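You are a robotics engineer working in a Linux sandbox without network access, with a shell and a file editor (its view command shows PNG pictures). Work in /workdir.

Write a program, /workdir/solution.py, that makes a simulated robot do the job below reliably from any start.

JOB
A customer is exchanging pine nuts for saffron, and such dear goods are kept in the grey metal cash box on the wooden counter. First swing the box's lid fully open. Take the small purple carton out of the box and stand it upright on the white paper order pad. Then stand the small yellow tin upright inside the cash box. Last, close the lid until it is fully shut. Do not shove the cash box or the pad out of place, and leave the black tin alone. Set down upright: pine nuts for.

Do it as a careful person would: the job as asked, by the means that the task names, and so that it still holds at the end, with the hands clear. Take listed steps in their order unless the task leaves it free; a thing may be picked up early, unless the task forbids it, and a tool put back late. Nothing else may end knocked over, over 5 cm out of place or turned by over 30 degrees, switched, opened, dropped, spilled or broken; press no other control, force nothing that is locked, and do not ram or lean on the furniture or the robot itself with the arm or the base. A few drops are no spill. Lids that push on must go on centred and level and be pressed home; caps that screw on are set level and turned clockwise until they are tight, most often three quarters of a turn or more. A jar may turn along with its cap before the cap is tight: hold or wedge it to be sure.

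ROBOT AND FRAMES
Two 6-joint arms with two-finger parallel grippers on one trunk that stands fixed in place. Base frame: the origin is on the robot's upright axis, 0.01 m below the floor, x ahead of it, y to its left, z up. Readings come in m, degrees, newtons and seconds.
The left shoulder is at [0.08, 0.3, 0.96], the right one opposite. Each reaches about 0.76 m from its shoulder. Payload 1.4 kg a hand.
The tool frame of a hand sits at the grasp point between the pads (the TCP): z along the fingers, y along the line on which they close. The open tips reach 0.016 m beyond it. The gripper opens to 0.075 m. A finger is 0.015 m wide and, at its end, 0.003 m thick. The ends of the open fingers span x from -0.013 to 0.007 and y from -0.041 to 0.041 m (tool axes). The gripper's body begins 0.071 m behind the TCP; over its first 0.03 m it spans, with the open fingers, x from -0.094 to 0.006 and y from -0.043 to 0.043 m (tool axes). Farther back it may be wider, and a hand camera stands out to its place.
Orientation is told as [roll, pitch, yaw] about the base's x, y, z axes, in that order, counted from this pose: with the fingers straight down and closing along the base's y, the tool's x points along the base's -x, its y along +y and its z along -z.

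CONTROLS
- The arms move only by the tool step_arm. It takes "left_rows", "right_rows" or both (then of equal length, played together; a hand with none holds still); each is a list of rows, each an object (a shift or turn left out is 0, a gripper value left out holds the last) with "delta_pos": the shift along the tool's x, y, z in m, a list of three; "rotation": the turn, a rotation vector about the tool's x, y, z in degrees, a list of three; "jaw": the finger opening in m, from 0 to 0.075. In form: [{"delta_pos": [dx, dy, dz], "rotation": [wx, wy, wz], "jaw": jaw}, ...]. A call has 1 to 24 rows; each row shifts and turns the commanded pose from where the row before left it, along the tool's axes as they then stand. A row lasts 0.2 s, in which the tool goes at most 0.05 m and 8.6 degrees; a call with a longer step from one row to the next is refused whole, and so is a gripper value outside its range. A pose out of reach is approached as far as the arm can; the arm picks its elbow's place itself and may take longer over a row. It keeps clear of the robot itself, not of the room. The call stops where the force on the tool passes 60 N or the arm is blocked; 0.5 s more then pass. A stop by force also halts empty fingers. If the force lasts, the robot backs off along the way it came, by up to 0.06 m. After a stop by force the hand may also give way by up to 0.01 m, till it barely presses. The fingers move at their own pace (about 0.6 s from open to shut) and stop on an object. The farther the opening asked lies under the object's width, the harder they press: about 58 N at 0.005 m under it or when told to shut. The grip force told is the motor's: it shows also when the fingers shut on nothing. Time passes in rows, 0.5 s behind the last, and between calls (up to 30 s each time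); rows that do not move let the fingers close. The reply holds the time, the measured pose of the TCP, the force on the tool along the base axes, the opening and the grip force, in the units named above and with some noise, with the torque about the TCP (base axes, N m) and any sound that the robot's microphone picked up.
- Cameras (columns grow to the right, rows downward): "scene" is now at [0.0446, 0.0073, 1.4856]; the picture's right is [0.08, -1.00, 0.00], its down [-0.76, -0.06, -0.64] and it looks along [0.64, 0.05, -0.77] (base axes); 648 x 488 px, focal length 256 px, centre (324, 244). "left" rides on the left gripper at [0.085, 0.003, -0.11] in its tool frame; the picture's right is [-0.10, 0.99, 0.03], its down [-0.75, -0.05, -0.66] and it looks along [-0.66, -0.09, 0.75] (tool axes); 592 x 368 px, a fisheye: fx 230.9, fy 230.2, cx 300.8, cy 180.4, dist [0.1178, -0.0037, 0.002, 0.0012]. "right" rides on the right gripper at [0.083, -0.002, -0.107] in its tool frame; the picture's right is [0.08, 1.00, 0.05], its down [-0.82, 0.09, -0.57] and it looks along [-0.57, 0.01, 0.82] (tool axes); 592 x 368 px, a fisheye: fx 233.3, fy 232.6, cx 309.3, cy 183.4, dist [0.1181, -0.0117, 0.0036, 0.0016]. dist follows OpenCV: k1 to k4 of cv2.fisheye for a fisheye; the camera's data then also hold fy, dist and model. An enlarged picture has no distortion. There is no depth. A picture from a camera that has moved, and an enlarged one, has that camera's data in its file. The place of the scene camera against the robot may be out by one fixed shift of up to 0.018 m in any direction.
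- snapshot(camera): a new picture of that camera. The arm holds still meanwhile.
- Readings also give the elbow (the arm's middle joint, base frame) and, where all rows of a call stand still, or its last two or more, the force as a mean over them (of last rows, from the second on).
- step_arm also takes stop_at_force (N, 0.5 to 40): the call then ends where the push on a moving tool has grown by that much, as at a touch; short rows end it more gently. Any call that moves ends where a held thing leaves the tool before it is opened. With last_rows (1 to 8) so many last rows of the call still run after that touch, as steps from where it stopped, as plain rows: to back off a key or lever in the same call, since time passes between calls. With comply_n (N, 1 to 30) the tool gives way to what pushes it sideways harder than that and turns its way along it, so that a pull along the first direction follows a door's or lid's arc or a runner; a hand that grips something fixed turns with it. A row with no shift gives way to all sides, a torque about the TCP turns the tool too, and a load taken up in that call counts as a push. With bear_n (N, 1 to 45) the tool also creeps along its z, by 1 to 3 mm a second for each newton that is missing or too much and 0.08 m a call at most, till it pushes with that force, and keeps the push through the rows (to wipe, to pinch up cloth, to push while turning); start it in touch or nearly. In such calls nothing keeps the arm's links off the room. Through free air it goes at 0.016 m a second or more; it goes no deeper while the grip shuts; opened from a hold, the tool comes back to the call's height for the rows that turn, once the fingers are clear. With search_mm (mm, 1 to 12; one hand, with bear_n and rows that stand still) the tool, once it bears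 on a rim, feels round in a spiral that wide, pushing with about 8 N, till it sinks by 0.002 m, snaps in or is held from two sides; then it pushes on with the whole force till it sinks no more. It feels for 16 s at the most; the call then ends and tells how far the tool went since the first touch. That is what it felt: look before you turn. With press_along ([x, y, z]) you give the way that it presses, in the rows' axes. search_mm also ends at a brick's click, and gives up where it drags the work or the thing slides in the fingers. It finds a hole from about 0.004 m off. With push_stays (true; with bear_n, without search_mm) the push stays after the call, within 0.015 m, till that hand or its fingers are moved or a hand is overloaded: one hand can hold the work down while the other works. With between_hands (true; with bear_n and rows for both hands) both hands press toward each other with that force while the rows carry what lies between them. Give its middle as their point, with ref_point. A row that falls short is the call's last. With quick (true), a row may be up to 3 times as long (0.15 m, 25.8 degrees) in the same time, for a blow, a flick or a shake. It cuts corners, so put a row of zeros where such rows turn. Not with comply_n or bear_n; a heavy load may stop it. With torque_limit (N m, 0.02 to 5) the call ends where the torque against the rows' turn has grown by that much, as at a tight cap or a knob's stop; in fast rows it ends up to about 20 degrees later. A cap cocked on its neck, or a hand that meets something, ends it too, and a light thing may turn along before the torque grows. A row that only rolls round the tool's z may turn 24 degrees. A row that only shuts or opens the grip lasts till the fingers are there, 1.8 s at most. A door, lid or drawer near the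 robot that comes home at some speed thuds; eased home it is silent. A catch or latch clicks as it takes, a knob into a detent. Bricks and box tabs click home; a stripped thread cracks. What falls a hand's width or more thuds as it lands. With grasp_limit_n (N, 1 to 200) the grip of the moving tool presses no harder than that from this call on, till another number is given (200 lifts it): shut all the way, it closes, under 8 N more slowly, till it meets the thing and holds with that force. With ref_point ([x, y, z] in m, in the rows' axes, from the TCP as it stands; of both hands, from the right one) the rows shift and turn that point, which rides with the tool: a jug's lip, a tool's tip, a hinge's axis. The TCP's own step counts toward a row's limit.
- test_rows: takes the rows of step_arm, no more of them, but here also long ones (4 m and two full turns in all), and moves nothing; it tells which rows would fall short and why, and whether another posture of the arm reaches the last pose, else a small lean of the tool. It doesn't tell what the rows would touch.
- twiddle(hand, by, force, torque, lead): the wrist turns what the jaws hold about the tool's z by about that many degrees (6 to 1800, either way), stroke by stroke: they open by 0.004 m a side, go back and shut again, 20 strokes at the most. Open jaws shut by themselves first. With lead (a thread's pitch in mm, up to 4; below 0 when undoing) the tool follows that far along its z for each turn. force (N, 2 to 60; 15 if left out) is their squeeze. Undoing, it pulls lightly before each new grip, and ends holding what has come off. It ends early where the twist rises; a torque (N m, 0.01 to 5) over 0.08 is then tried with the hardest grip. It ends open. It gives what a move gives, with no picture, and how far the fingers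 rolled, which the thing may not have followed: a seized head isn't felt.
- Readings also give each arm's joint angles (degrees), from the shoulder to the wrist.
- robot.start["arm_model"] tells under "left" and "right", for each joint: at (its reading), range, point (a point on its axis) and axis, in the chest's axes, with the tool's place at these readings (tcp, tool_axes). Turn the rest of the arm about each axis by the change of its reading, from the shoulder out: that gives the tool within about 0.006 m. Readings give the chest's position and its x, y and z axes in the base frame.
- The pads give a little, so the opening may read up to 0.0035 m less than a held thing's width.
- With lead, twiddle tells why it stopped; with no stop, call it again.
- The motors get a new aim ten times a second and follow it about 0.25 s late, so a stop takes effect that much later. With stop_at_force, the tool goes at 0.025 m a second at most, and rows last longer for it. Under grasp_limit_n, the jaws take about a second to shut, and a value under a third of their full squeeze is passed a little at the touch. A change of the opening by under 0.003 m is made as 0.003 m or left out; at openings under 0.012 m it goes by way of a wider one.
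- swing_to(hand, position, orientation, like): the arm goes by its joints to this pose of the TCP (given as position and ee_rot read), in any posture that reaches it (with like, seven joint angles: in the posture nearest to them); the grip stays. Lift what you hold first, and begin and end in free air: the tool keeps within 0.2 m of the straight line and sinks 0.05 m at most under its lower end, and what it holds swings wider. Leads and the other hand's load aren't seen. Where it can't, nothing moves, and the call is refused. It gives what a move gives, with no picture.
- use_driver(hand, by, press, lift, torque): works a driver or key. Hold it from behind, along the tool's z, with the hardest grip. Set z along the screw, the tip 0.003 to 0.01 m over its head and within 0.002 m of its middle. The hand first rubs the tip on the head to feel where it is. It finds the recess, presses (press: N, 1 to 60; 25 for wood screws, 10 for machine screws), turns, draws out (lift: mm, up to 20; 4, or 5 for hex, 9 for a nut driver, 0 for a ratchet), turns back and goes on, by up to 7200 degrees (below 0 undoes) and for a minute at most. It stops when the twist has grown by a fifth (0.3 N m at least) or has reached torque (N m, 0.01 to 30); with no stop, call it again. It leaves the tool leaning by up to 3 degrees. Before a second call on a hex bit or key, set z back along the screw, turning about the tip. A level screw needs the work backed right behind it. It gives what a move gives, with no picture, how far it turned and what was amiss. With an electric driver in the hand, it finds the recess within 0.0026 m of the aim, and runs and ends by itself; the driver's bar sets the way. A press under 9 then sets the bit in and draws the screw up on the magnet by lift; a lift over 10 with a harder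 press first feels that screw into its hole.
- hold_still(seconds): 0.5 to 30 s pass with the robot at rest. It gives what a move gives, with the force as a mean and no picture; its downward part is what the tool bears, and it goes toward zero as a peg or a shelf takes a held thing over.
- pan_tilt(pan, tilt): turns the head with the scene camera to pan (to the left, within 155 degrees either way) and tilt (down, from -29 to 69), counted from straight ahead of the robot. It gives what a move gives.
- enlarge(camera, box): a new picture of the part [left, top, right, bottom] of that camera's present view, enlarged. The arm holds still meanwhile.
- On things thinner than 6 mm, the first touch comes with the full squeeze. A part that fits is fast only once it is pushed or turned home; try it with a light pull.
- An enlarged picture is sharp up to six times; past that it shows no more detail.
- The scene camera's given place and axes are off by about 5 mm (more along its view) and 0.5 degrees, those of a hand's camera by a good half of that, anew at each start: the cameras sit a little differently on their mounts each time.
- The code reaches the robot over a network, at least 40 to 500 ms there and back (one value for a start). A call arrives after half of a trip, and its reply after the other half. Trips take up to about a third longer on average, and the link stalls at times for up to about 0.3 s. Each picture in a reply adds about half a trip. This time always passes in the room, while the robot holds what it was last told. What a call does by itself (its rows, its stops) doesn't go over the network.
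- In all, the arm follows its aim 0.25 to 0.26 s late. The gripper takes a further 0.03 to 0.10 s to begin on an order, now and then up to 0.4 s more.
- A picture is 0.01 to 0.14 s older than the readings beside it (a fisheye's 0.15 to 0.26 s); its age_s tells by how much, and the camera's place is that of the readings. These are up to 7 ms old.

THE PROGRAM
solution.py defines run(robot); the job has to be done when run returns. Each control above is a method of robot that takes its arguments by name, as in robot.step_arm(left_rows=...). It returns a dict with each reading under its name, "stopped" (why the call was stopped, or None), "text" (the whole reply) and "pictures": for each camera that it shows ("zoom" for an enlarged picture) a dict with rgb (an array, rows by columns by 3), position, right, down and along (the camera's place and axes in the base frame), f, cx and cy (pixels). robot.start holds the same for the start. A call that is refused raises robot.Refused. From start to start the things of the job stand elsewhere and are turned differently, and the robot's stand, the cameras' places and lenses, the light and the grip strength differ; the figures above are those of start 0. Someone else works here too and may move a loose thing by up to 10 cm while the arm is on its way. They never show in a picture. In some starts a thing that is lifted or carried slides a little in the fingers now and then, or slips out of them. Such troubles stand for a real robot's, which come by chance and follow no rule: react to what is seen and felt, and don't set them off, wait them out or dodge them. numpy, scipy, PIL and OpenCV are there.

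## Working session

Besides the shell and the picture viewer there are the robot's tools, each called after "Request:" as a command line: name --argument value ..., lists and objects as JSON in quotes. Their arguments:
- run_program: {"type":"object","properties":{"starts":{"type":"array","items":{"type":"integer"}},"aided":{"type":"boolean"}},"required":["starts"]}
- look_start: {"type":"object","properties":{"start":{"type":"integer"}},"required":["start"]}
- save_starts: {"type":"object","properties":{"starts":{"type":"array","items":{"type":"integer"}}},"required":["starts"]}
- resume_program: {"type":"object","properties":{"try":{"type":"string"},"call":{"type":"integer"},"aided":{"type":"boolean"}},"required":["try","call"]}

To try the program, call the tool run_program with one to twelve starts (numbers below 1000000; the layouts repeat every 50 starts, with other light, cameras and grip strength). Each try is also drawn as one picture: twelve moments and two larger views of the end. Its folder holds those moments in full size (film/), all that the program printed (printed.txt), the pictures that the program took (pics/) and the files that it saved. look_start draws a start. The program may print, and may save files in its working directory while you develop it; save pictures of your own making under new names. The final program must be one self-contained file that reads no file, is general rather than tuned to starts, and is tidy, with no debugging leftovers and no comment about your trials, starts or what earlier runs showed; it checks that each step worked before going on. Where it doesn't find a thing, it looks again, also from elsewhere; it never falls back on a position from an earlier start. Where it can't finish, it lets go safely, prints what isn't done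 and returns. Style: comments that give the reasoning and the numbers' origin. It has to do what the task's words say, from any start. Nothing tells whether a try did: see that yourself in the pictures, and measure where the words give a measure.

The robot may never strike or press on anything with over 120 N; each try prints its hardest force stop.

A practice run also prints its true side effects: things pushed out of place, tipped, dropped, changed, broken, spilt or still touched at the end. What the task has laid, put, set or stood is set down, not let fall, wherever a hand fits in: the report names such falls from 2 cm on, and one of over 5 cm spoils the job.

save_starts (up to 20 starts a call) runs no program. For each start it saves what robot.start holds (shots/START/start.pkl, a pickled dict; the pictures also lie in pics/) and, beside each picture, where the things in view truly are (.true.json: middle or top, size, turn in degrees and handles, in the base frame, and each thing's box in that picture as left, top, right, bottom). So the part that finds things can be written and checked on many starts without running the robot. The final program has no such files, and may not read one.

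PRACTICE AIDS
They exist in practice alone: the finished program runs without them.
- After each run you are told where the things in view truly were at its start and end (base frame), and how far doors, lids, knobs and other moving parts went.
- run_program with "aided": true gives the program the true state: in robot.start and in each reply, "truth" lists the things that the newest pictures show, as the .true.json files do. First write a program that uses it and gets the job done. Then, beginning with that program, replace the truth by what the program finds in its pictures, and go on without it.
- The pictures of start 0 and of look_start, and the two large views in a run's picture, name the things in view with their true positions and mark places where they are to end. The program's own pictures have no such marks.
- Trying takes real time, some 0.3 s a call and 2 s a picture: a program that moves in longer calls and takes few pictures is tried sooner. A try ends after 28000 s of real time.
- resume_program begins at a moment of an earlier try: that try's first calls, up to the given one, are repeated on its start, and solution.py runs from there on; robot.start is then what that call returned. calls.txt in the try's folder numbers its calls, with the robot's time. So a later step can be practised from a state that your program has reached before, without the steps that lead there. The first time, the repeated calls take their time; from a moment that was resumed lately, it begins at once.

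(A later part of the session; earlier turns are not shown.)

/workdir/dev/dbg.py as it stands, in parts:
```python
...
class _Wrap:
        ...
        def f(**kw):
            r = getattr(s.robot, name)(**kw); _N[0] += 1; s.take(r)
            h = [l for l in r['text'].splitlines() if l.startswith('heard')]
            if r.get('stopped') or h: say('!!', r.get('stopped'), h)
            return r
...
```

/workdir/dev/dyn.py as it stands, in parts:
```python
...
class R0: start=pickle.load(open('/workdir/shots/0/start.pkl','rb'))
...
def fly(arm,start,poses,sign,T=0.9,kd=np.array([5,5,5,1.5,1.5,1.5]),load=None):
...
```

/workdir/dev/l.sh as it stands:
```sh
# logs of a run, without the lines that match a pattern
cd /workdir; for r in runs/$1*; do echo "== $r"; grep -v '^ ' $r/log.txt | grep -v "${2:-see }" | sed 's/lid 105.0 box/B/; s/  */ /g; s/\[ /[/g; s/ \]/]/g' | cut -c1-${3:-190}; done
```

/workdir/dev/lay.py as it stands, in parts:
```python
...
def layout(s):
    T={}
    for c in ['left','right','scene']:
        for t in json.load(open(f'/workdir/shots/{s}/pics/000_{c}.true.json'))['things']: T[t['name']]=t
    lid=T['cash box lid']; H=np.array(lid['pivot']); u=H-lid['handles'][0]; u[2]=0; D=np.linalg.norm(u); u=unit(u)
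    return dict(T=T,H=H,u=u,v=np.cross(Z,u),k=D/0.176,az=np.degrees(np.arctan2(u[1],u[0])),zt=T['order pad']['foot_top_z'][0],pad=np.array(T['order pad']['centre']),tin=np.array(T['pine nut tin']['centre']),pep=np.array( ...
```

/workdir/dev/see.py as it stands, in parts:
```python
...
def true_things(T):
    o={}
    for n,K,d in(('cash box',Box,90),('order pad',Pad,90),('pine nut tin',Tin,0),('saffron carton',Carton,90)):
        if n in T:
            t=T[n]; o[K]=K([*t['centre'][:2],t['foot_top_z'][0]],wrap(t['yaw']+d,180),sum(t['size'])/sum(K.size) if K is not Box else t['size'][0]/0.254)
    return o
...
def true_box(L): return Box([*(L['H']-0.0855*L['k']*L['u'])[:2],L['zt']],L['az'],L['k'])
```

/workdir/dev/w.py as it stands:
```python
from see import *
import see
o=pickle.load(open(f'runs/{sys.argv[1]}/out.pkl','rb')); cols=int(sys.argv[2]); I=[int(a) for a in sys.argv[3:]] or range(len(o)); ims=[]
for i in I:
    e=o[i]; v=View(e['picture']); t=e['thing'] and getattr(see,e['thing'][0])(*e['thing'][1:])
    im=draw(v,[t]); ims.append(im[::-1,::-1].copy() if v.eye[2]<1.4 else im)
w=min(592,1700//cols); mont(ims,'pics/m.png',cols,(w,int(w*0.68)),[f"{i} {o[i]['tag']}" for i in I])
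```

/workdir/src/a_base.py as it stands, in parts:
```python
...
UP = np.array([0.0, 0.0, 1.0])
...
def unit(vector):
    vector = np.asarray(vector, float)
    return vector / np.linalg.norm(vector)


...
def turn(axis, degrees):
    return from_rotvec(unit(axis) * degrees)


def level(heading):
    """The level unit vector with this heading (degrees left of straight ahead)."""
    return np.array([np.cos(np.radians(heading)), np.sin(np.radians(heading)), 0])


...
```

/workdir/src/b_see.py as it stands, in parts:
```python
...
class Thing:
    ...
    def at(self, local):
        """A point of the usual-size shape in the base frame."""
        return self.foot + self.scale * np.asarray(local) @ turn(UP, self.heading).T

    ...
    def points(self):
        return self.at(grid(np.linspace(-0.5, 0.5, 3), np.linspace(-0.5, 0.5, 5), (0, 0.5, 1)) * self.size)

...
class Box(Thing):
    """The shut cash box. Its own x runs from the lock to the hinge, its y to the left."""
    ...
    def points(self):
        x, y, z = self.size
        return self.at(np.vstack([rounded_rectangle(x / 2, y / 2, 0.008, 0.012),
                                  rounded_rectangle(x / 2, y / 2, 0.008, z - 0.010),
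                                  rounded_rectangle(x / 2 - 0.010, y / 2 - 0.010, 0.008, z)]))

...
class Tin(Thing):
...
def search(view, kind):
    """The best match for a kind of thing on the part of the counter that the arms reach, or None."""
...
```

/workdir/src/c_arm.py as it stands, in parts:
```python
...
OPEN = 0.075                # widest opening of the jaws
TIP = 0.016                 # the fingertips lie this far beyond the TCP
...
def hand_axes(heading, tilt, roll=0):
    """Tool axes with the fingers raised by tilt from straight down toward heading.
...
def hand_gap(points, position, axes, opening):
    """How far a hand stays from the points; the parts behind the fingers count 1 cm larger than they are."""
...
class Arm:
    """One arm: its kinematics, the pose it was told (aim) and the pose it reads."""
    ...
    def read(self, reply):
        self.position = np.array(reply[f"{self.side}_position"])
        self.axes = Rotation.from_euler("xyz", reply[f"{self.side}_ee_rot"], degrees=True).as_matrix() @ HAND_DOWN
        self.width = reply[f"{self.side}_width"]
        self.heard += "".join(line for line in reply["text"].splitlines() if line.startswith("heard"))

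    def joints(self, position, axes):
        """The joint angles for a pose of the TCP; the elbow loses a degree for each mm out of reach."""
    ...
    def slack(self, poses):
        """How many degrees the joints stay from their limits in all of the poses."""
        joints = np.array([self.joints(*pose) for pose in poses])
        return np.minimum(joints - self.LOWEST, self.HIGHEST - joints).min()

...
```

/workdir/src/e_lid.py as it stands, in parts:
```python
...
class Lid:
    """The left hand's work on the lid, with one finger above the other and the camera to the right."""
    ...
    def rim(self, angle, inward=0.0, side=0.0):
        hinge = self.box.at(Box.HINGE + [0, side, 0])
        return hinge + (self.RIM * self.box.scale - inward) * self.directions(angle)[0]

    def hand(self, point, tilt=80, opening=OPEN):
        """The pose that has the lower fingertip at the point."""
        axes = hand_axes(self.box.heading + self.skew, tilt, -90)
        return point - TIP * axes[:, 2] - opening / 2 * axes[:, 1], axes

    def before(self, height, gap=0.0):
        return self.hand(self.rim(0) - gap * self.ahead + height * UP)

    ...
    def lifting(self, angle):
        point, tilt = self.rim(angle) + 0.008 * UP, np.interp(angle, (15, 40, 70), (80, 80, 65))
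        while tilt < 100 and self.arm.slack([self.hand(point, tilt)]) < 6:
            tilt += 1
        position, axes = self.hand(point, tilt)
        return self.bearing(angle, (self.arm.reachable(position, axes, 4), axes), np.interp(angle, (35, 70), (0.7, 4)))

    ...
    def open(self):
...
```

Request:
run_program --starts '[26,5,6,13,3,4]' --aided true

```text
start 26: the program ran to its end; ended at 132 s after 105 calls; force stops 0; side effects: none; picture: runs/034_start26/film.png
truly, at the start (base frame, m): cash box lid middle [0.58, 0.147, 0.963], turned to -0.0 degrees (shut 0.0, open 105.0); saffron carton middle [0.563, 0.147, 0.924], turned 88.0 degrees; order pad middle [0.715, -0.14, 0.894], turned -93.0 degrees; pine nut tin middle [0.464, -0.125, 0.921], turned -171.0 degrees; pepper tin middle [0.484, -0.253, 0.921], turned 128.0 degrees; cash box middle [0.582, 0.146, 0.915], turned -92.0 degrees
truly, at the end (base frame, m): cash box lid middle [0.548, 0.154, 0.963], turned to -0.0 degrees (shut 0.0, open 105.0); saffron carton middle [0.536, 0.154, 0.924], turned 86.0 degrees; order pad middle [0.715, -0.14, 0.894], turned -93.0 degrees; pine nut tin middle [0.464, -0.125, 0.921], turned -171.0 degrees; cash box top [0.55, 0.153, 0.894], turned -94.0 degrees; cash box middle [0.55, 0.153, 0.915], turned -94.0 degrees; pepper tin middle [0.484, -0.253, 0.921], turned 128.0 degrees
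truly, parts that move: cash box lid turns from 0 (shut) to 105 (open) degrees: -0 at the start, -0 to 31.8 on the way, -0 at the end; cash register void key slides from 0 (shut) to 4 (open) mm: -0 at the start, -0 to -0 on the way, -0 at the end; cash register drawer release key slides from 0 (shut) to 4 (open) mm: -0 at the start, -0 to -0 on the way, -0 at the end
RES -0c^/-2  -0c^/-2  -0c^/-4  -0c^/-3  -0c^/-4  -0c^/-3  -0c^/-4  32/-2    -0c^/-3  -0c^/-5

start 5: the program ran to its end; ended at 143 s after 106 calls; force stops 0; side effects: none; picture: runs/034_start5/film.png
truly, at the start (base frame, m): cash box lid middle [0.453, 0.084, 0.968], turned to -0.0 degrees (shut 0.0, open 105.0); saffron carton middle [0.435, 0.08, 0.926], turned 104.0 degrees; order pad middle [0.583, -0.133, 0.895], turned 142.0 degrees; pine nut tin middle [0.368, -0.167, 0.922], turned 52.0 degrees; pepper tin middle [0.363, -0.312, 0.922], turned 44.0 degrees; cash box middle [0.455, 0.085, 0.918], turned -76.0 degrees; cash register total key middle [0.644, -0.451, 1.06], slid to -0.0 (shut 0.0, open 0.004); cash register drawer release key middle [0.632, -0.348, 1.06], slid to -0.0 (shut 0.0, open 0.004); cash register void key middle [0.626, -0.296, 1.06], slid to -0.0 (shut 0.0, open 0.004); cash register drawer middle [0.652, -0.444, 0.926], slid to 0.0 (shut 0.0, open 0.24)
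truly, at the end (base frame, m): cash box lid middle [0.46, 0.091, 0.968], turned to -0.0 degrees (shut 0.0, open 105.0); saffron carton middle [0.442, 0.089, 0.926], turned 99.0 degrees; order pad middle [0.583, -0.133, 0.895], turned 142.0 degrees; pine nut tin middle [0.368, -0.167, 0.922], turned 52.0 degrees; cash box middle [0.462, 0.092, 0.918], turned -81.0 degrees; pepper tin middle [0.363, -0.312, 0.922], turned 44.0 degrees; cash register drawer release key middle [0.632, -0.348, 1.06], slid to -0.0 (shut 0.0, open 0.004); cash register total key middle [0.644, -0.451, 1.06], slid to -0.0 (shut 0.0, open 0.004); cash register void key middle [0.626, -0.296, 1.06], slid to -0.0 (shut 0.0, open 0.004); cash register chestnuts key middle [0.688, -0.394, 1.06], slid to -0.0 (shut 0.0, open 0.004); cash register juice key middle [0.682, -0.342, 1.06], slid to -0.0 (shut 0.0, open 0.004); cash register parsley key middle [0.694, -0.446, 1.06], slid to -0.0 (shut 0.0, open 0.004); cash register drawer middle [0.652, -0.444, 0.926], slid to 0.0 (shut 0.0, open 0.24); cash register bag key middle [0.676, -0.291, 1.06], slid to -0.0 (shut 0.0, open 0.004)
truly, parts that move: cash box lid turns from 0 (shut) to 105 (open) degrees: -0 at the start, -0 to -0 on the way, -0 at the end; cash register total key slides from 0 (shut) to 4 (open) mm: -0 at the start, -0 to -0 on the way, -0 at the end; cash register drawer release key slides from 0 (shut) to 4 (open) mm: -0 at the start, -0 to -0 on the way, -0 at the end; cash register void key slides from 0 (shut) to 4 (open) mm: -0 at the start, -0 to -0 on the way, -0 at the end; cash register drawer slides from 0 (shut) to 240 (open) mm: 0 at the start, 0 to 0 on the way, 0 at the end; cash register chestnuts key slides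 from 0 (shut) to 4 (open) mm: -0 at the start, -0 to -0 on the way, -0 at the end; cash register juice key slides from 0 (shut) to 4 (open) mm: -0 at the start, -0 to -0 on the way, -0 at the end; cash register parsley key slides from 0 (shut) to 4 (open) mm: -0 at the start, -0 to -0 on the way, -0 at the end
RES -0^/0    -0c^/-1  -0^/1    -0^/1    -0^/1    -0^/0    -0^/0    -0^/2    -0^/2    -0^/2

start 6: the program ran to its end; ended at 94 s after 75 calls; force stops 0; side effects: cash box is still touched; picture: runs/034_start6/film.png
truly, at the start (base frame, m): cash box lid middle [0.505, 0.047, 0.983], turned to -0.0 degrees (shut 0.0, open 105.0); saffron carton middle [0.489, 0.04, 0.942], turned 111.0 degrees; order pad middle [0.561, -0.221, 0.912], turned 72.0 degrees; pine nut tin middle [0.398, -0.216, 0.937], turned 122.0 degrees; pepper tin middle [0.39, -0.327, 0.937], turned 130.0 degrees; cash box middle [0.507, 0.047, 0.934], turned -69.0 degrees; cash register drawer release key middle [0.611, -0.417, 1.077], slid to -0.0 (shut 0.0, open 0.004); cash register void key middle [0.608, -0.365, 1.077], slid to -0.0 (shut 0.0, open 0.004); cash register total key middle [0.617, -0.521, 1.077], slid to -0.0 (shut 0.0, open 0.004); cash register drawer middle [0.625, -0.515, 0.943], slid to 0.0 (shut 0.0, open 0.24); cash register juice key middle [0.661, -0.414, 1.077], slid to -0.0 (shut 0.0, open 0.004); cash register chestnuts key middle [0.664, -0.466, 1.077], slid to -0.0 (shut 0.0, open 0.004); cash register bag key middle [0.658, -0.362, 1.077], slid to -0.0 (shut 0.0, open 0.004); cash register parsley key middle [0.667, -0.518, 1.077], slid to -0.0 (shut 0.0, open 0.004)
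truly, at the end (base frame, m): cash box lid middle [0.507, 0.046, 0.983], turned to -0.0 degrees (shut 0.0, open 105.0); saffron carton middle [0.532, 0.085, 0.942], turned 106.0 degrees; order pad middle [0.561, -0.221, 0.912], turned 72.0 degrees; pine nut tin middle [0.398, -0.216, 0.937], turned 122.0 degrees; cash box middle [0.509, 0.046, 0.934], turned -69.0 degrees; pepper tin middle [0.39, -0.327, 0.937], turned 130.0 degrees; cash register drawer release key middle [0.611, -0.417, 1.077], slid to -0.0 (shut 0.0, open 0.004); cash register void key middle [0.608, -0.365, 1.077], slid to -0.0 (shut 0.0, open 0.004); cash register total key middle [0.617, -0.521, 1.077], slid to -0.0 (shut 0.0, open 0.004); cash register juice key middle [0.661, -0.414, 1.077], slid to -0.0 (shut 0.0, open 0.004); cash register bag key middle [0.658, -0.362, 1.077], slid to -0.0 (shut 0.0, open 0.004); cash register chestnuts key middle [0.664, -0.466, 1.077], slid to -0.0 (shut 0.0, open 0.004); cash register drawer middle [0.625, -0.515, 0.943], slid to 0.0 (shut 0.0, open 0.24); cash register parsley key middle [0.667, -0.518, 1.077], slid to -0.0 (shut 0.0, open 0.004); cash register wine key middle [0.711, -0.412, 1.077], slid to -0.0 (shut 0.0, open 0.004); cash register granita key middle [0.708, -0.36, 1.077], slid to -0.0 (shut 0.0, open 0.004)
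truly, parts that move: cash box lid turns from 0 (shut) to 105 (open) degrees: -0 at the start, -0 to -0 on the way, -0 at the end; cash register drawer release key slides from 0 (shut) to 4 (open) mm: -0 at the start, -0 to -0 on the way, -0 at the end; cash register void key slides from 0 (shut) to 4 (open) mm: -0 at the start, -0 to -0 on the way, -0 at the end; cash register total key slides from 0 (shut) to 4 (open) mm: -0 at the start, -0 to -0 on the way, -0 at the end; cash register drawer slides from 0 (shut) to 240 (open) mm: 0 at the start, 0 to 0 on the way, 0 at the end; cash register juice key slides from 0 (shut) to 4 (open) mm: -0 at the start, -0 to -0 on the way, -0 at the end; cash register chestnuts key slides from 0 (shut) to 4 (open) mm: -0 at the start, -0 to -0 on the way, -0 at the end; cash register bag key slides from 0 (shut) to 4 (open) mm: -0 at the start, -0 to -0 on the way, -0 at the end
RES -0c^/0   -0c^/0   -0^/-1   -0c^/1   -0c^/0   -0c^/0  
Failure('the left arm cannot reach that far')

start 13: the program ran to its end; ended at 130 s after 104 calls; force stops 0; side effects: the hand isn't clear of cash box lid; picture: runs/034_start13/film.png
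truly, at the start (base frame, m): cash box lid middle [0.548, 0.096, 0.979], turned to -0.0 degrees (shut 0.0, open 105.0); saffron carton middle [0.531, 0.091, 0.939], turned 107.0 degrees; order pad middle [0.582, -0.228, 0.908], turned 36.0 degrees; pine nut tin middle [0.425, -0.197, 0.934], turned -165.0 degrees; cash box top [0.55, 0.097, 0.908], turned -73.0 degrees; pepper tin middle [0.444, -0.285, 0.934], turned 131.0 degrees; cash box middle [0.55, 0.097, 0.93], turned -73.0 degrees; cash register void key middle [0.666, -0.359, 1.072], slid to -0.0 (shut 0.0, open 0.004); cash register drawer release key middle [0.67, -0.411, 1.072], slid to -0.0 (shut 0.0, open 0.004); cash register drawer middle [0.686, -0.508, 0.938], slid to 0.0 (shut 0.0, open 0.24)
truly, at the end (base frame, m): cash box lid middle [0.554, 0.096, 0.979], turned to -0.0 degrees (shut 0.0, open 105.0); saffron carton middle [0.54, 0.093, 0.939], turned 108.0 degrees; order pad middle [0.582, -0.228, 0.908], turned 36.0 degrees; pine nut tin middle [0.425, -0.197, 0.934], turned -165.0 degrees; cash box middle [0.556, 0.097, 0.93], turned -72.0 degrees; pepper tin middle [0.444, -0.285, 0.934], turned 131.0 degrees; cash register drawer release key middle [0.67, -0.411, 1.072], slid to -0.0 (shut 0.0, open 0.004); cash register void key middle [0.666, -0.359, 1.072], slid to -0.0 (shut 0.0, open 0.004); cash register total key middle [0.679, -0.515, 1.072], slid to -0.0 (shut 0.0, open 0.004); cash register juice key middle [0.72, -0.407, 1.072], slid to -0.0 (shut 0.0, open 0.004); cash register bag key middle [0.715, -0.355, 1.072], slid to -0.0 (shut 0.0, open 0.004); cash register chestnuts key middle [0.724, -0.459, 1.072], slid to -0.0 (shut 0.0, open 0.004)
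truly, parts that move: cash box lid turns from 0 (shut) to 105 (open) degrees: -0 at the start, -0 to 29.6 on the way, -0 at the end; cash register void key slides from 0 (shut) to 4 (open) mm: -0 at the start, -0 to -0 on the way, -0 at the end; cash register drawer release key slides from 0 (shut) to 4 (open) mm: -0 at the start, -0 to -0 on the way, -0 at the end; cash register drawer slides from 0 (shut) to 240 (open) mm: 0 at the start, 0 to 0 on the way, 0 at the end; cash register bag key slides from 0 (shut) to 4 (open) mm: -0 at the start, -0 to -0 on the way, -0 at the end; cash register juice key slides from 0 (shut) to 4 (open) mm: -0 at the start, -0 to -0 on the way, -0 at the end; cash register total key slides from 0 (shut) to 4 (open) mm: -0 at the start, -0 to -0 on the way, -0 at the end; cash register chestnuts key slides from 0 (shut) to 4 (open) mm: -0 at the start, -0 to -0 on the way, -0 at the end
RES -0c^/-1  -0c^/0   -0^/2    -0c^/2   30/1     -0c^/0   -0c^/-0  27/0     -0c^/0   25/0

start 3: the program ran to its end; ended at 145 s after 127 calls; force stops 2, the hardest at 60 N; side effects: the hand isn't clear of cash box lid; picture: runs/034_start3/film.png
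truly, at the start (base frame, m): cash box lid middle [0.505, 0.123, 0.969], turned to -0.0 degrees (shut 0.0, open 105.0); saffron carton middle [0.488, 0.122, 0.928], turned 91.0 degrees; order pad middle [0.597, -0.168, 0.899], turned -45.0 degrees; pine nut tin middle [0.432, -0.118, 0.924], turned 15.0 degrees; pepper tin middle [0.387, -0.269, 0.924], turned 87.0 degrees; cash box middle [0.507, 0.123, 0.921], turned -89.0 degrees; cash register drawer middle [0.627, -0.498, 0.93], slid to 0.0 (shut 0.0, open 0.24); cash register void key middle [0.615, -0.348, 1.064], slid to -0.0 (shut 0.0, open 0.004); cash register drawer release key middle [0.616, -0.4, 1.064], slid to -0.0 (shut 0.0, open 0.004); cash register total key middle [0.619, -0.504, 1.064], slid to -0.0 (shut 0.0, open 0.004); cash register bag key middle [0.665, -0.347, 1.064], slid to -0.0 (shut 0.0, open 0.004); cash register juice key middle [0.666, -0.399, 1.064], slid to -0.0 (shut 0.0, open 0.004); cash register chestnuts key middle [0.667, -0.451, 1.064], slid to -0.0 (shut 0.0, open 0.004); cash register parsley key middle [0.669, -0.502, 1.064], slid to -0.0 (shut 0.0, open 0.004)
truly, at the end (base frame, m): cash box lid middle [0.522, 0.117, 0.969], turned to -0.0 degrees (shut 0.0, open 105.0); saffron carton middle [0.506, 0.116, 0.928], turned 96.0 degrees; order pad middle [0.597, -0.168, 0.899], turned -45.0 degrees; pine nut tin middle [0.432, -0.118, 0.924], turned 15.0 degrees; cash box middle [0.524, 0.117, 0.921], turned -84.0 degrees; pepper tin middle [0.387, -0.269, 0.924], turned 87.0 degrees; cash register drawer release key middle [0.616, -0.4, 1.064], slid to -0.0 (shut 0.0, open 0.004); cash register void key middle [0.615, -0.348, 1.064], slid to -0.0 (shut 0.0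, open 0.004); cash register total key middle [0.619, -0.504, 1.064], slid to -0.0 (shut 0.0, open 0.004); cash register juice key middle [0.666, -0.399, 1.064], slid to -0.0 (shut 0.0, open 0.004); cash register chestnuts key middle [0.667, -0.451, 1.064], slid to -0.0 (shut 0.0, open 0.004); cash register bag key middle [0.665, -0.347, 1.064], slid to -0.0 (shut 0.0, open 0.004); cash register parsley key middle [0.669, -0.502, 1.064], slid to -0.0 (shut 0.0, open 0.004); cash register drawer middle [0.627, -0.498, 0.93], slid to 0.0 (shut 0.0, open 0.24); cash register wine key middle [0.716, -0.397, 1.064], slid to -0.0 (shut 0.0, open 0.004); cash register oil key middle [0.717, -0.449, 1.064], slid to -0.0 (shut 0.0, open 0.004)
truly, parts that move: cash box lid turns from 0 (shut) to 105 (open) degrees: -0 at the start, -0 to 35.1 on the way, -0 at the end; cash register drawer slides from 0 (shut) to 240 (open) mm: 0 at the start, 0 to 0 on the way, 0 at the end; cash register void key slides from 0 (shut) to 4 (open) mm: -0 at the start, -0 to -0 on the way, -0 at the end; cash register drawer release key slides from 0 (shut) to 4 (open) mm: -0 at the start, -0 to -0 on the way, -0 at the end; cash register total key slides from 0 (shut) to 4 (open) mm: -0 at the start, -0 to -0 on the way, -0 at the end; cash register bag key slides from 0 (shut) to 4 (open) mm: -0 at the start, -0 to -0 on the way, -0 at the end; cash register juice key slides from 0 (shut) to 4 (open) mm: -0 at the start, -0 to -0 on the way, -0 at the end; cash register chestnuts key slides from 0 (shut) to 4 (open) mm: -0 at the start, -0 to -0 on the way, -0 at the end
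RES -0c^/11  -0c^/-1  31/2     35/0     -0c^/-1  -0c^/2   -0c^/0   28/1     -0c^/0   25/-1

start 4: the program ran to its end; ended at 157 s after 99 calls; force stops 0; side effects: none; picture: runs/034_start4/film.png
truly, at the start (base frame, m): cash box lid middle [0.654, 0.168, 0.99], turned to -0.0 degrees (shut 0.0, open 105.0); saffron carton middle [0.635, 0.168, 0.944], turned 90.0 degrees; order pad middle [0.662, -0.06, 0.914], turned -57.0 degrees; pine nut tin middle [0.493, -0.117, 0.939], turned 6.0 degrees; pepper tin middle [0.489, -0.195, 0.939], turned 89.0 degrees; cash box middle [0.656, 0.168, 0.938], turned -90.0 degrees; cash register drawer middle [0.721, -0.411, 0.944], slid to 0.0 (shut 0.0, open 0.24)
truly, at the end (base frame, m): cash box lid middle [0.663, 0.166, 0.99], turned to -0.0 degrees (shut 0.0, open 105.0); saffron carton middle [0.647, 0.166, 0.944], turned 91.0 degrees; order pad middle [0.662, -0.06, 0.914], turned -57.0 degrees; pine nut tin middle [0.493, -0.117, 0.939], turned 6.0 degrees; cash box middle [0.665, 0.166, 0.938], turned -89.0 degrees; pepper tin middle [0.489, -0.195, 0.939], turned 89.0 degrees; cash register total key middle [0.712, -0.417, 1.078], slid to -0.0 (shut 0.0, open 0.004)
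truly, parts that move: cash box lid turns from 0 (shut) to 105 (open) degrees: -0 at the start, -0 to 39.6 on the way, -0 at the end; cash register drawer slides from 0 (shut) to 240 (open) mm: 0 at the start, 0 to 0 on the way, 0 at the end; cash register drawer release key slides from 0 (shut) to 4 (open) mm: -0 at the start, -0 to -0 on the way, -0 at the end; cash register void key slides from 0 (shut) to 4 (open) mm: -0 at the start, -0 to -0 on the way, -0 at the end; cash register total key slides from 0 (shut) to 4 (open) mm: -0 at the start, -0 to -0 on the way, -0 at the end
RES -0c^/1   -0c^/0   30/-1    33/1     31/-1    33/2     -0c^/-1  28/1     40/-1    25/2
```

```bash
cd /workdir && sh dev/l.sh 034_start3 'Trace' 230 | head -14; sh dev/l.sh 034_start5 'Trace' 170 | head -12; sed -n '14,50p' runs/034_start3/calls.txt | cut -c1-150 | grep -v enlarge | head -30; python dev/w.py 034_start5 2 2 3; cp pics/m.png pics/m1.png;  python dev/w.py 034_start3 2 2 3; python -c "
import cv2,numpy as np
cv2.imwrite('pics/m.png',np.vstack([cv2.imread('pics/m1.png'),cv2.imread('pics/m.png')]))"
```

```text
== runs/034_start3
#7 see cash box [0.494 0.129 0.9] 1.162 0.929 score 0.6667 || lid -0.0 box 0,0 y0 t0 carton [0.488, 0.122, 0.928] t0 y91 tin [0.432, -0.118, 0.924] t0 y15
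#8 see yellow tin [0.422 -0.108 0.9] 0 0.9908 score 0.8917 || lid -0.0 box 0,0 y0 t0
#8 lid plan 5 0.1208 || lid -0.0 box 0,0 y0 t0
#12 see lock [0.412 0.107 0.905] 1.162 0.929 score 0.857 || lid -0.0 box 0,0 y0 t0
#12 lock shift [0.4 -20. -13.3] 0.857 || lid -0.0 box 0,0 y0 t0
#52 touched 1.2 [27.9 1.7 -1.7] || lid -0.0 box 1,-1 y0 t0
#55 see lock [0.44 0.117 0.894] 1.162 0.929 score 0.9318 || lid -0.0 box 1,-1 y0 t0
#55 lock shift [-0.2 10. -11.7] 0.9318 || lid -0.0 box 1,-1 y0 t0
#66 !! stopped in row 1 (left hand): the force on the tool passed its limit at 60 N (the readings are from after the stop); the commanded pose is now the measured one [] || lid -0.0 box 1,-1 y0 t0
#68 !! None ['heard: click'] || lid -0.0 box 12,-2 y1 t0 carton [0.499, 0.12, 0.928] t0 y92
#68 flick 0.149 15 32 [1.2 -5.9 -4.5] || lid -0.0 box 12,-2 y1 t0
#81 !! stopped in row 2 (left hand): the force on the tool passed its limit at 60 N (the readings are from after the stop); the commanded pose is now the measured one [] || lid -0.0 box 12,-2 y1 t0
#82 !! None ['heard: click'] || lid -0.0 box 10,-2 y2 t0 carton [0.498, 0.12, 0.928] t0 y93
== runs/034_start5
#7 see cash box [0.438 0.089 0.9] 13.61 0.9727 score 0.9667 || lid -0.0 box 0,0 y0 t0 carton [0.435, 0.08, 0.926] t0 y104 tin [0.368, -0.167, 0.922] t0 y52
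#8 see yellow tin [0.353 -0.157 0.9] 0 1.03 score 0.85 || lid -0.0 box 0,0 y0 t0
#8 lid plan -25 0.1512 || lid -0.0 box 0,0 y0 t0
#12 see lock [0.358 0.058 0.928] 13.61 0.9727 score 0.624 || lid -0.0 box 0,0 y0 t0
#12 lock shift [2.7 -11.3 8.3] 0.624 || lid -0.0 box 0,0 y0 t0
#46 touched 1 [14.2 1.7 -6.9] || lid -0.0 box 1,0 y0 t0 carton [0.436, 0.08, 0.926] t0 y104
#49 see lock [0.371 0.061 0.921] 13.61 0.9727 score 0.417 || lid -0.0 box 1,0 y0 t0
#49 lock shift [0. 0. -6.7] 0.417 || lid -0.0 box 1,0 y0 t0
#53 flick 0.149 15 32 [-0.6 -2.7 -1.5] || lid -0.0 box 0,0 y-1 t0 carton [0.436, 0.08, 0.926] t0 y103
#59 !! None ['heard: click'] || lid -0.0 box 0,0 y-1 t0
#59 flick 0.12 15 25 [-0.809 0.343 1.943] || lid -0.0 box 0,0 y-1 t0
15 19.2 s step_arm
17 20.1 s step_arm
19 21.1 s step_arm
21 22.0 s step_arm
23 23.0 s step_arm
25 24.0 s step_arm
27 24.9 s step_arm
29 25.9 s step_arm
31 26.8 s step_arm
33 27.8 s step_arm
35 28.8 s step_arm
37 29.7 s step_arm
39 30.7 s step_arm
41 31.6 s step_arm
43 32.6 s step_arm
45 33.6 s step_arm
47 34.5 s step_arm
49 35.5 s step_arm
```

View /workdir/pics/m.png

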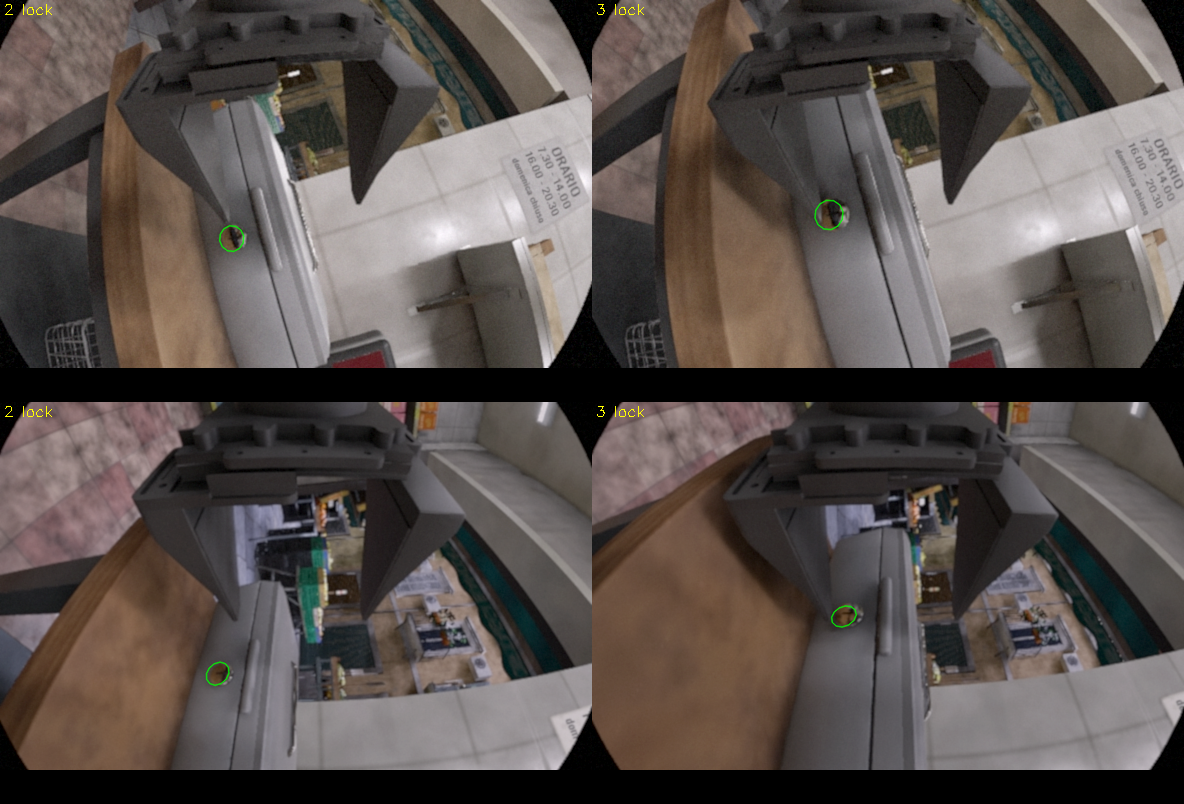

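```bash
cd /workdir/dev && sed -n 12,40p dyn.py; cat t20.py; cat > t22.py <<'E'
from dyn import *
import dyn
dyn.say=lambda *a:None
arm=Arm(R0,'left'); o=[]
for s in (5,6,13,27,33,37,38,49,15,3,19):
    L=layout(s); T=true_things(L['T']); box=true_box(L); lid=Lid(arm,None,box); r=[]
    for tilt in (80,70,62):
        g=[]
        for lid.skew in (0,-8,-15):
            P=[lid.hand(lid.rim(0)-gap*lid.ahead+h*UP,t) for h,gap,t in ((-0.035,0.05,tilt),(0.07,0,tilt+20))]
            g.append('/'.join(f"{arm.slack([p]):.0f}" for p in P))
        r.append(' '.join(g))
    lid.skew=0
    print(s,' | '.join(r), arm.joints(*lid.hand(lid.rim(0)-0.035*UP,70)).round())
E
python t22.py
```

```text
    def J(P,n=6): return np.array([np.cross(A[i],P-O[i])*(i<n) for i in range(6)]).T
    H=np.diag([.032]*3+[.004]*3)+sum(m*J(P,n).T@J(P,n) for P,m,n in M)
    return p,ax,H,J
def fly(arm,start,poses,sign,T=0.9,kd=np.array([5,5,5,1.5,1.5,1.5]),load=None):
    P=[start]
    for p,a in poses:
        p0,a0=P[-1]; P+=[((p0+p)/2,a0@from_rotvec(rotvec(a0.T@a)/2)),(p,a)]
    Q=np.radians([arm.joints(*x) for x in P]); q=Q[0].copy(); v=np.zeros(6); dt=0.004; tr=[]
    for t in np.arange(0,T,dt):
        qc=np.array([np.interp(t,np.arange(len(Q))*0.1,Q[:,i]) for i in range(6)])
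        p,ax,H,J=chain(arm,np.degrees(q)); tip=p+TIP*ax[:,2]-sign*OPEN/2*ax[:,1]; tr.append(tip)
        tau=arm.STIFFNESS*(qc-q)
        if load is not None and tip[2]>load: tau=tau+J(tip).T@(-2.2*UP)
        v=np.linalg.solve(H+dt*np.diag(kd),H@v+dt*tau); q=q+dt*v
    return np.array(tr)
if __name__=='__main__':
  arm=Arm(R0,'left')
  for s in (0,3):
    box=true_things(layout(s)['T'])[Box]; ahead=level(box.heading); left=level(box.heading+90)
    for roll,tilt,skew,d,lean,pitch,hold in ((-90,80,-5,.09,.04,0,15),(-90,80,-5,.13,.04,0,15),(90,75,0,.149,.04,0,17),(90,75,0,.149,.12,0,25),(90,75,0,.149,.04,0,35),(90,75,0,.149,.1,0,38),(90,75,0,.149,.16,0,20),(90,75,0,.12,.08,0,20),(90,75,0,.11,.1,15,22),(90,75,0,.149,.15,15,30)):
        lid=Lid(box,arm,box.heading+skew,roll); st=lid.hand(lid.rim(0)-0.035*UP,tilt)
        top=(st[0]+d*unit(UP+lean*ahead),turn(left,pitch)@st[1]); h=lid.bearing(hold,lid.hand(lid.rim(hold),tilt-pitch/2),1.5)
        tr=fly(arm,st,[top,h],np.sign(st[1][2,1]),load=lid.rim(0)[2])-box.at(HINGE)
        z=tr[:,2]; r=np.where(z>0,np.hypot(tr@ahead,z),-tr@ahead)-RIM*box.scale; n=z.argmax(); f=lambda a,zz:np.interp(zz,z[:n+1],a[:n+1],right=np.nan)
        zs=[0,.02,.04,.06,.08,.1]
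        print(s,roll,tilt,d,lean,pitch,hold,'out',np.round(f(r,zs)*1000),f'max {r.max()*1000:.0f} min {r.min()*1000:.0f} side {(tr@left).min()*1000:.0f} {(tr@left).max()*1000:.0f} v {f(np.gradient(z)/.004,0):.2f} top {z.max():.3f}')
from dyn import *
import dyn
dyn.say=lambda *a:None
arm=Arm(R0,'left')
def sim(s,skew,stroke,pitch,lean=0.04,hold=15,fwd=0):
    L=layout(s); box=true_box(L); lid=Lid(arm,None,box); lid.skew=skew; ahead=lid.ahead; left=level(box.heading+90)
    st=lid.before(-0.035); top=(st[0]+stroke*unit(UP+lean*ahead),turn(left,pitch)@st[1]); h=lid.lifting(hold); h=(h[0]+fwd*ahead,h[1])
    tr=fly(arm,st,[top,h],np.sign(st[1][2,1]),load=lid.rim(0)[2])-box.at(Box.HINGE)
    z=tr[:,2]; r=np.where(z>0,np.hypot(tr@ahead,z),-tr@ahead)-lid.RIM*box.scale; n=z.argmax(); f=lambda a,zz:np.interp(zz,z[:n+1],a[:n+1],right=np.nan)
    print(s,skew,stroke,pitch,'q',np.round(arm.joints(*st)),'out',np.round(f(r,[0,.02,.04,.06])*1000),f'max {r.max()*1000:.0f} min {r.min()*1000:.0f} end {r[-1]*1000:.0f} side {(tr@left).min()*1000:.0f} {(tr@left).max()*1000:.0f} v {f(np.gradient(z)/.004,0):.2f} top {z.max():.3f}')
if __name__=='__main__':
    for s,k in ((1,-5),(2,-5),(4,-5),(6,-25),(26,-5),(33,-25),(19,-5),(19,-15),(19,-25)): sim(s,k,.13,0)
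    sim(19,-5,.149,0); sim(19,-5,.12,15)
5 -30/-28 -2/-12 9/-5 | -36/13 -15/22 -2/18 | -36/3 -19/13 -7/18 [ -57.    2.  141.   -7.   62. -134.]
6 -39/-24 -7/-6 6/2 | -43/9 -21/19 -8/28 | -43/-5 -26/9 -14/15 [ -55.   18.  116.   12.   65. -143.]
13 2/-2 11/4 17/7 | -13/24 -0/28 8/28 | -18/13 -6/18 3/21 [ -43.   13.  128.  -15.   55. -121.]
27 0/5 10/10 16/13 | -15/22 -2/28 6/28 | -21/11 -8/17 0/20 [ -59.   27.  106.   -5.   57. -124.]
33 -13/-6 4/4 12/8 | -27/15 -10/26 0/28 | -31/5 -16/14 -6/18 [ -49.   24.  109.    2.   62. -132.]
37 2/-5 12/2 17/5 | -12/25 1/28 9/26 | -17/14 -5/19 4/22 [ -50.    7.  137.  -19.   54. -120.]
38 -17/-10 2/1 11/5 | -30/14 -12/24 -1/28 | -33/4 -18/13 -7/18 [ -56.   23.  113.    2.   62. -134.]
49 1/-0 11/5 16/8 | -13/23 -1/28 7/28 | -19/12 -7/18 2/21 [ -49.   20.  120.  -13.   56. -122.]
15 4/5 1/9 0/9 | 11/16 10/15 9/15 | 8/22 16/22 17/22 [ -33.   -8.  156.  -35.   31. -102.]
3 7/2 4/4 4/6 | 11/19 12/17 12/17 | 7/22 15/24 19/24 [ -33.   -2.  153.  -37.   32. -103.]
19 11/4 17/7 20/9 | -1/28 8/28 14/28 | -6/18 3/21 10/23 [ -37.   12.  132.  -24.   47. -113.]
```

```bash
cd /workdir/dev && grep -h 'lid plan' ../runs/034*/log.txt | cut -c1-20 | tr '\n' ' '; ls -d ../runs/034* | tr '\n' ' '; cat > t23.py <<'E'
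from dyn import *
import dyn,re
dyn.say=lambda *a:None
arm=Arm(R0,'left')
def sim(s,skew,stroke,pitch,hold,fwd,lean=0.04):
    L=layout(s); box=true_box(L); lid=Lid(arm,None,box); lid.skew=skew; ahead=lid.ahead; left=level(box.heading+90)
    st=lid.before(-0.035); top=(st[0]+stroke*unit(UP+lean*ahead),turn(left,pitch)@st[1]); h=lid.lifting(hold); h=(h[0]+fwd*ahead,h[1])
    tr=fly(arm,st,[top,h],np.sign(st[1][2,1]),load=lid.rim(0)[2])-box.at(Box.HINGE)
    z=tr[:,2]; r=np.where(z>0,np.hypot(tr@ahead,z),-tr@ahead)-lid.RIM*box.scale; n=z.argmax(); f=lambda a,zz:np.interp(zz,z[:n+1],a[:n+1],right=np.nan)
    return f"out {np.round(f(r,[0,.02,.04,.06])*1000)} max {r.max()*1000:.0f} min {r.min()*1000:.0f} side {(tr@left).min()*1000:.0f} {(tr@left).max()*1000:.0f} v {f(np.gradient(z)/.004,0):.2f} top {z.max():.3f}"
VAR=[(.149,15,32,.005),(.12,15,25,0),(.12,15,25,.008),(.12,15,32,0),(.149,0,30,0),(.149,8,30,.005),(.149,25,38,.005),(.10,20,25,.005),(.149,15,38,0),(.12,8,25,0)]
if __name__=='__main__':
  for s in (26,5,13,4):
    k=int(re.search(r'lid plan (\S+)',open(f'../runs/034_start{s}/log.txt').read())[1]); R=open(f'../runs/034_start{s}/printed.txt').read().split()[1:]
    for v,r in zip(VAR,R): print(s,v,sim(s,k,*v),r)
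E
python t23.py
```

```text
#8 lid plan -15 0.13 #8 lid plan -5 0.158 #8 lid plan 5 0.1208 #8 lid plan -5 0.167 #8 lid plan -25 0.15 #8 lid plan -25 0.12 ../runs/034_start13 ../runs/034_start26 ../runs/034_start3 ../runs/034_start4 ../runs/034_start5 ../runs/034_start6 26 (0.149, 15, 32, 0.005) out [-6. -8. -8. -5.] max 96 min -12 side -5 6 v 0.89 top 0.216 -0c^/-2
26 (0.12, 15, 25, 0) out [-5. -7. -7. -4.] max 63 min -8 side -4 5 v 0.81 top 0.173 -0c^/-2
26 (0.12, 15, 25, 0.008) out [-5. -7. -7. -4.] max 62 min -9 side -4 6 v 0.81 top 0.173 -0c^/-4
26 (0.12, 15, 32, 0) out [-5. -7. -7. -4.] max 64 min -8 side -4 5 v 0.81 top 0.177 -0c^/-3
26 (0.149, 0, 30, 0) out [-2. -3. -2.  1.] max 68 min -6 side -2 5 v 0.78 top 0.179 -0c^/-4
26 (0.149, 8, 30, 0.005) out [-3. -5. -5. -2.] max 83 min -11 side -3 6 v 0.84 top 0.199 -0c^/-3
26 (0.149, 25, 38, 0.005) out [-10. -13. -14. -11.] max 112 min -17 side -7 8 v 0.96 top 0.238 -0c^/-4
26 (0.1, 20, 25, 0.005) out [ -6.  -9. -10.  -7.] max 49 min -10 side -5 5 v 0.79 top 0.157 32/-2
26 (0.149, 15, 38, 0) out [-6. -8. -8. -5.] max 98 min -14 side -5 7 v 0.89 top 0.219 -0c^/-3
26 (0.12, 8, 25, 0) out [-3. -5. -4. -0.] max 52 min -5 side -3 5 v 0.76 top 0.157 -0c^/-5
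5 (0.149, 15, 32, 0.005) out [-6. -7. -6. -2.] max 93 min -18 side -18 14 v 0.95 top 0.216 -0^/0
5 (0.12, 15, 25, 0) out [-5. -6. -5. -1.] max 62 min -6 side -17 12 v 0.86 top 0.174 -0c^/-1
5 (0.12, 15, 25, 0.008) out [-5. -6. -5. -1.] max 60 min -15 side -17 12 v 0.86 top 0.174 -0^/1
5 (0.12, 15, 32, 0) out [-5. -6. -5. -1.] max 63 min -11 side -17 10 v 0.86 top 0.177 -0^/1
5 (0.149, 0, 30, 0) out [-3. -4. -3.  1.] max 69 min -9 side -10 9 v 0.85 top 0.185 -0^/1
5 (0.149, 8, 30, 0.005) out [-4. -5. -4. -0.] max 82 min -16 side -14 12 v 0.90 top 0.202 -0^/0
5 (0.149, 25, 38, 0.005) out [ -8. -10.  -9.  -6.] max 105 min -24 side -24 17 v 1.00 top 0.235 -0^/0
5 (0.1, 20, 25, 0.005) out [-5. -7. -6. -3.] max 47 min -11 side -18 11 v 0.83 top 0.156 -0^/2
5 (0.149, 15, 38, 0) out [-6. -7. -6. -2.] max 94 min -19 side -18 14 v 0.95 top 0.219 -0^/2
5 (0.12, 8, 25, 0) out [-4. -5. -3.  0.] max 53 min -6 side -13 9 v 0.82 top 0.160 -0^/2
13 (0.149, 15, 32, 0.005) out [-4. -6. -5. -2.] max 87 min -20 side -17 14 v 0.86 top 0.206 -0c^/-1
13 (0.12, 15, 25, 0) out [-4. -5. -5. -1.] max 57 min -7 side -15 11 v 0.78 top 0.164 -0c^/0
13 (0.12, 15, 25, 0.008) out [-4. -5. -5. -1.] max 55 min -16 side -15 12 v 0.78 top 0.165 -0^/2
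13 (0.12, 15, 32, 0) out [-4. -5. -5. -1.] max 58 min -13 side -15 10 v 0.78 top 0.169 -0c^/2
13 (0.149, 0, 30, 0) out [-2. -3. -2.  2.] max 62 min -10 side -7 9 v 0.76 top 0.173 30/1
13 (0.149, 8, 30, 0.005) out [-3. -4. -3.  1.] max 75 min -18 side -12 12 v 0.82 top 0.191 -0c^/0
13 (0.149, 25, 38, 0.005) out [-7. -9. -9. -6.] max 100 min -26 side -25 16 v 0.92 top 0.226 -0c^/-0
13 (0.1, 20, 25, 0.005) out [-5. -7. -6. -3.] max 44 min -12 side -17 11 v 0.76 top 0.149 27/0
13 (0.149, 15, 38, 0) out [-4. -6. -5. -2.] max 88 min -21 side -17 14 v 0.86 top 0.209 -0c^/0
13 (0.12, 8, 25, 0) out [-3. -4. -3.  2.] max 47 min -7 side -10 9 v 0.74 top 0.150 25/0
4 (0.149, 15, 32, 0.005) out [ -7. -10. -10.  -8.] max 86 min -18 side -4 5 v 0.84 top 0.209 -0c^/1
4 (0.12, 15, 25, 0) out [-6. -9. -9. -6.] max 56 min -9 side -3 4 v 0.77 top 0.167 -0c^/0
4 (0.12, 15, 25, 0.008) out [-6. -9. -9. -6.] max 54 min -13 side -3 5 v 0.77 top 0.168 30/-1
4 (0.12, 15, 32, 0) out [-6. -9. -9. -6.] max 58 min -12 side -3 4 v 0.77 top 0.173 33/1
4 (0.149, 0, 30, 0) out [-3. -4. -4. -0.] max 60 min -9 side -2 4 v 0.74 top 0.177 31/-1
4 (0.149, 8, 30, 0.005) out [-4. -7. -7. -4.] max 74 min -16 side -3 5 v 0.79 top 0.194 33/2
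4 (0.149, 25, 38, 0.005) out [-11. -15. -17. -15.] max 99 min -26 side -7 6 v 0.90 top 0.228 -0c^/-1
4 (0.1, 20, 25, 0.005) out [ -7. -11. -12.  -9.] max 43 min -12 side -4 4 v 0.76 top 0.152 28/1
4 (0.149, 15, 38, 0) out [ -7. -10. -10.  -8.] max 88 min -21 side -4 5 v 0.84 top 0.214 40/-1
4 (0.12, 8, 25, 0) out [-4. -6. -5. -2.] max 46 min -6 side -2 4 v 0.72 top 0.153 25/2
```

```bash
cd /workdir/dev && cat > t22.py <<'E'
from dyn import *
import dyn
dyn.say=lambda *a:None
A=[Arm(R0,'left'),Arm(R0,'right')]; o=[]
for s in range(50):
    L=layout(s); T=true_things(L['T']); box=true_box(L); r=[]
    for arm,roll in ((A[0],-90),(A[1],90),(A[1],-90)):
        lid=Lid(arm,None,box)
        def hand(p,t):
            ax=hand_axes(box.heading,t,roll); return p-TIP*ax[:,2]+np.sign(roll)*OPEN/2*ax[:,1],ax
        P=[hand(lid.rim(0)-gap*lid.ahead+h*UP,t) for h,gap,t in ((-0.035,0.05,75),(-0.035,0,75),(0.07,0,85))]
        q=arm.joints(*P[1]); ok=[t for t in range(50,111,5) if arm.slack([hand(lid.rim(105)+0.02*lid.ahead-0.035*UP,t)])>2]
        pts=np.vstack([T[Tin].points(),Tin([*L['pep'][:2],L['zt']]).points()])
        r.append((abs(q[4]),f"q5 {q[4]:3.0f} sl {arm.slack(P):3.0f} gap {1000*min(hand_gap(pts,*p,OPEN) for p in P):3.0f} t{ok[0] if ok else '--'}"))
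    if r[0][0]>42: print(f"{s:2} h{box.heading:3.0f}",' | '.join(x[1] for x in r))
    else: o.append(f"{s}:{r[0][1]}".replace('  ',' '))
print(*o,sep='; ')
E
python t22.py
```

```text
 1 h  6 q5  51 sl   3 gap 117 t65 | q5 -43 sl  10 gap 117 t80 | q5 -51 sl  32 gap 117 t95
 5 h 14 q5  67 sl -34 gap  94 t50 | q5 -44 sl   9 gap 102 t65 | q5 -52 sl  25 gap  94 t80
 6 h 21 q5  70 sl -42 gap  72 t65 | q5 -22 sl  21 gap  77 t75 | q5 -34 sl  32 gap  72 t80
 7 h  5 q5  45 sl   9 gap 192 t75 | q5 -37 sl  14 gap 234 t80 | q5 -45 sl  34 gap 192 t--
 8 h  9 q5  54 sl  -0 gap 141 t70 | q5 -37 sl  14 gap 183 t85 | q5 -46 sl  34 gap 141 t100
13 h 17 q5  58 sl  -7 gap 108 t65 | q5 -28 sl  18 gap 115 t90 | q5 -38 sl  32 gap 108 t--
14 h  5 q5  54 sl   0 gap 123 t85 | q5 -32 sl  16 gap 164 t75 | q5 -43 sl  33 gap 123 t85
19 h 14 q5  49 sl   4 gap  -8 t65 | q5 -33 sl  16 gap -53 t105 | q5 -41 sl  33 gap  -8 t--
20 h  2 q5  43 sl  10 gap 118 t80 | q5 -41 sl  12 gap 121 t90 | q5 -49 sl  34 gap 118 t--
22 h 11 q5  48 sl   6 gap  18 t65 | q5 -35 sl  15 gap   1 t90 | q5 -43 sl  33 gap  18 t--
25 h  6 q5  49 sl   5 gap 102 t70 | q5 -37 sl  14 gap 108 t80 | q5 -45 sl  34 gap 102 t95
27 h  4 q5  60 sl  -9 gap   1 t75 | q5 -30 sl  15 gap -43 t55 | q5 -43 sl  30 gap   1 t65
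28 h  6 q5  48 sl   6 gap  21 t70 | q5 -39 sl  13 gap -13 t80 | q5 -47 sl  34 gap  21 t100
33 h 21 q5  66 sl -22 gap  -1 t70 | q5 -16 sl  23 gap -39 t80 | q5 -28 sl  31 gap  -1 t90
34 h  8 q5  57 sl  -5 gap 154 t75 | q5 -34 sl  15 gap 206 t75 | q5 -44 sl  33 gap 154 t85
37 h  9 q5  57 sl  -6 gap 145 t55 | q5 -44 sl   9 gap 167 t70 | q5 -52 sl  31 gap 145 t80
38 h 15 q5  66 sl -25 gap   3 t70 | q5 -24 sl  20 gap -40 t70 | q5 -37 sl  32 gap   3 t80
39 h  7 q5  55 sl  -1 gap  43 t65 | q5 -37 sl  14 gap  39 t70 | q5 -46 sl  34 gap  43 t80
43 h  6 q5  51 sl   5 gap 106 t95 | q5 -23 sl  20 gap 141 t80 | q5 -34 sl  32 gap 106 t95
48 h -1 q5  43 sl  10 gap 116 t60 | q5 -51 sl   4 gap 120 t70 | q5 -57 sl  26 gap 116 t85
49 h 12 q5  59 sl  -7 gap  69 t70 | q5 -29 sl  18 gap  63 t75 | q5 -40 sl  33 gap  69 t85
0:q5 28 sl 15 gap 162 t65; 2:q5 -6 sl 23 gap 177 t80; 3:q5 34 sl 11 gap 136 t50; 4:q5 14 sl 24 gap 153 t95; 9:q5 26 sl 19 gap 40 t85; 10:q5 22 sl 20 gap 125 t75; 11:q5  3 sl 26 gap 170 t80; 12:q5 31 sl 17 gap 122 t80; 15:q5 33 sl  8 gap 165 t50; 16:q5 36 sl 15 gap 129 t75; 17:q5 31 sl 17 gap 190 t80; 18:q5 30 sl 17 gap 85 t70; 21:q5 29 sl 18 gap 14 t75; 23:q5 42 sl 11 gap 16 t80; 24:q5 34 sl 15 gap 120 t60; 26:q5 16 sl 19 gap 154 t65; 29:q5 36 sl 15 gap  3 t100; 30:q5 -11 sl 15 gap 179 t60; 31:q5  9 sl 23 gap 204 t75; 32:q5 11 sl 24 gap 105 t85; 35:q5 40 sl 11 gap 79 t60; 36:q5 26 sl 19 gap 69 t65; 40:q5 17 sl 15 gap 165 t70; 41:q5 27 sl 18 gap 162 t65; 42:q5 32 sl 16 gap 133 t60; 44:q5  3 sl 27 gap 18 t85; 45:q5 12 sl 24 gap 89 t80; 46:q5 27 sl 19 gap 131 t80; 47:q5 -14 sl 26 gap  5 t70
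```

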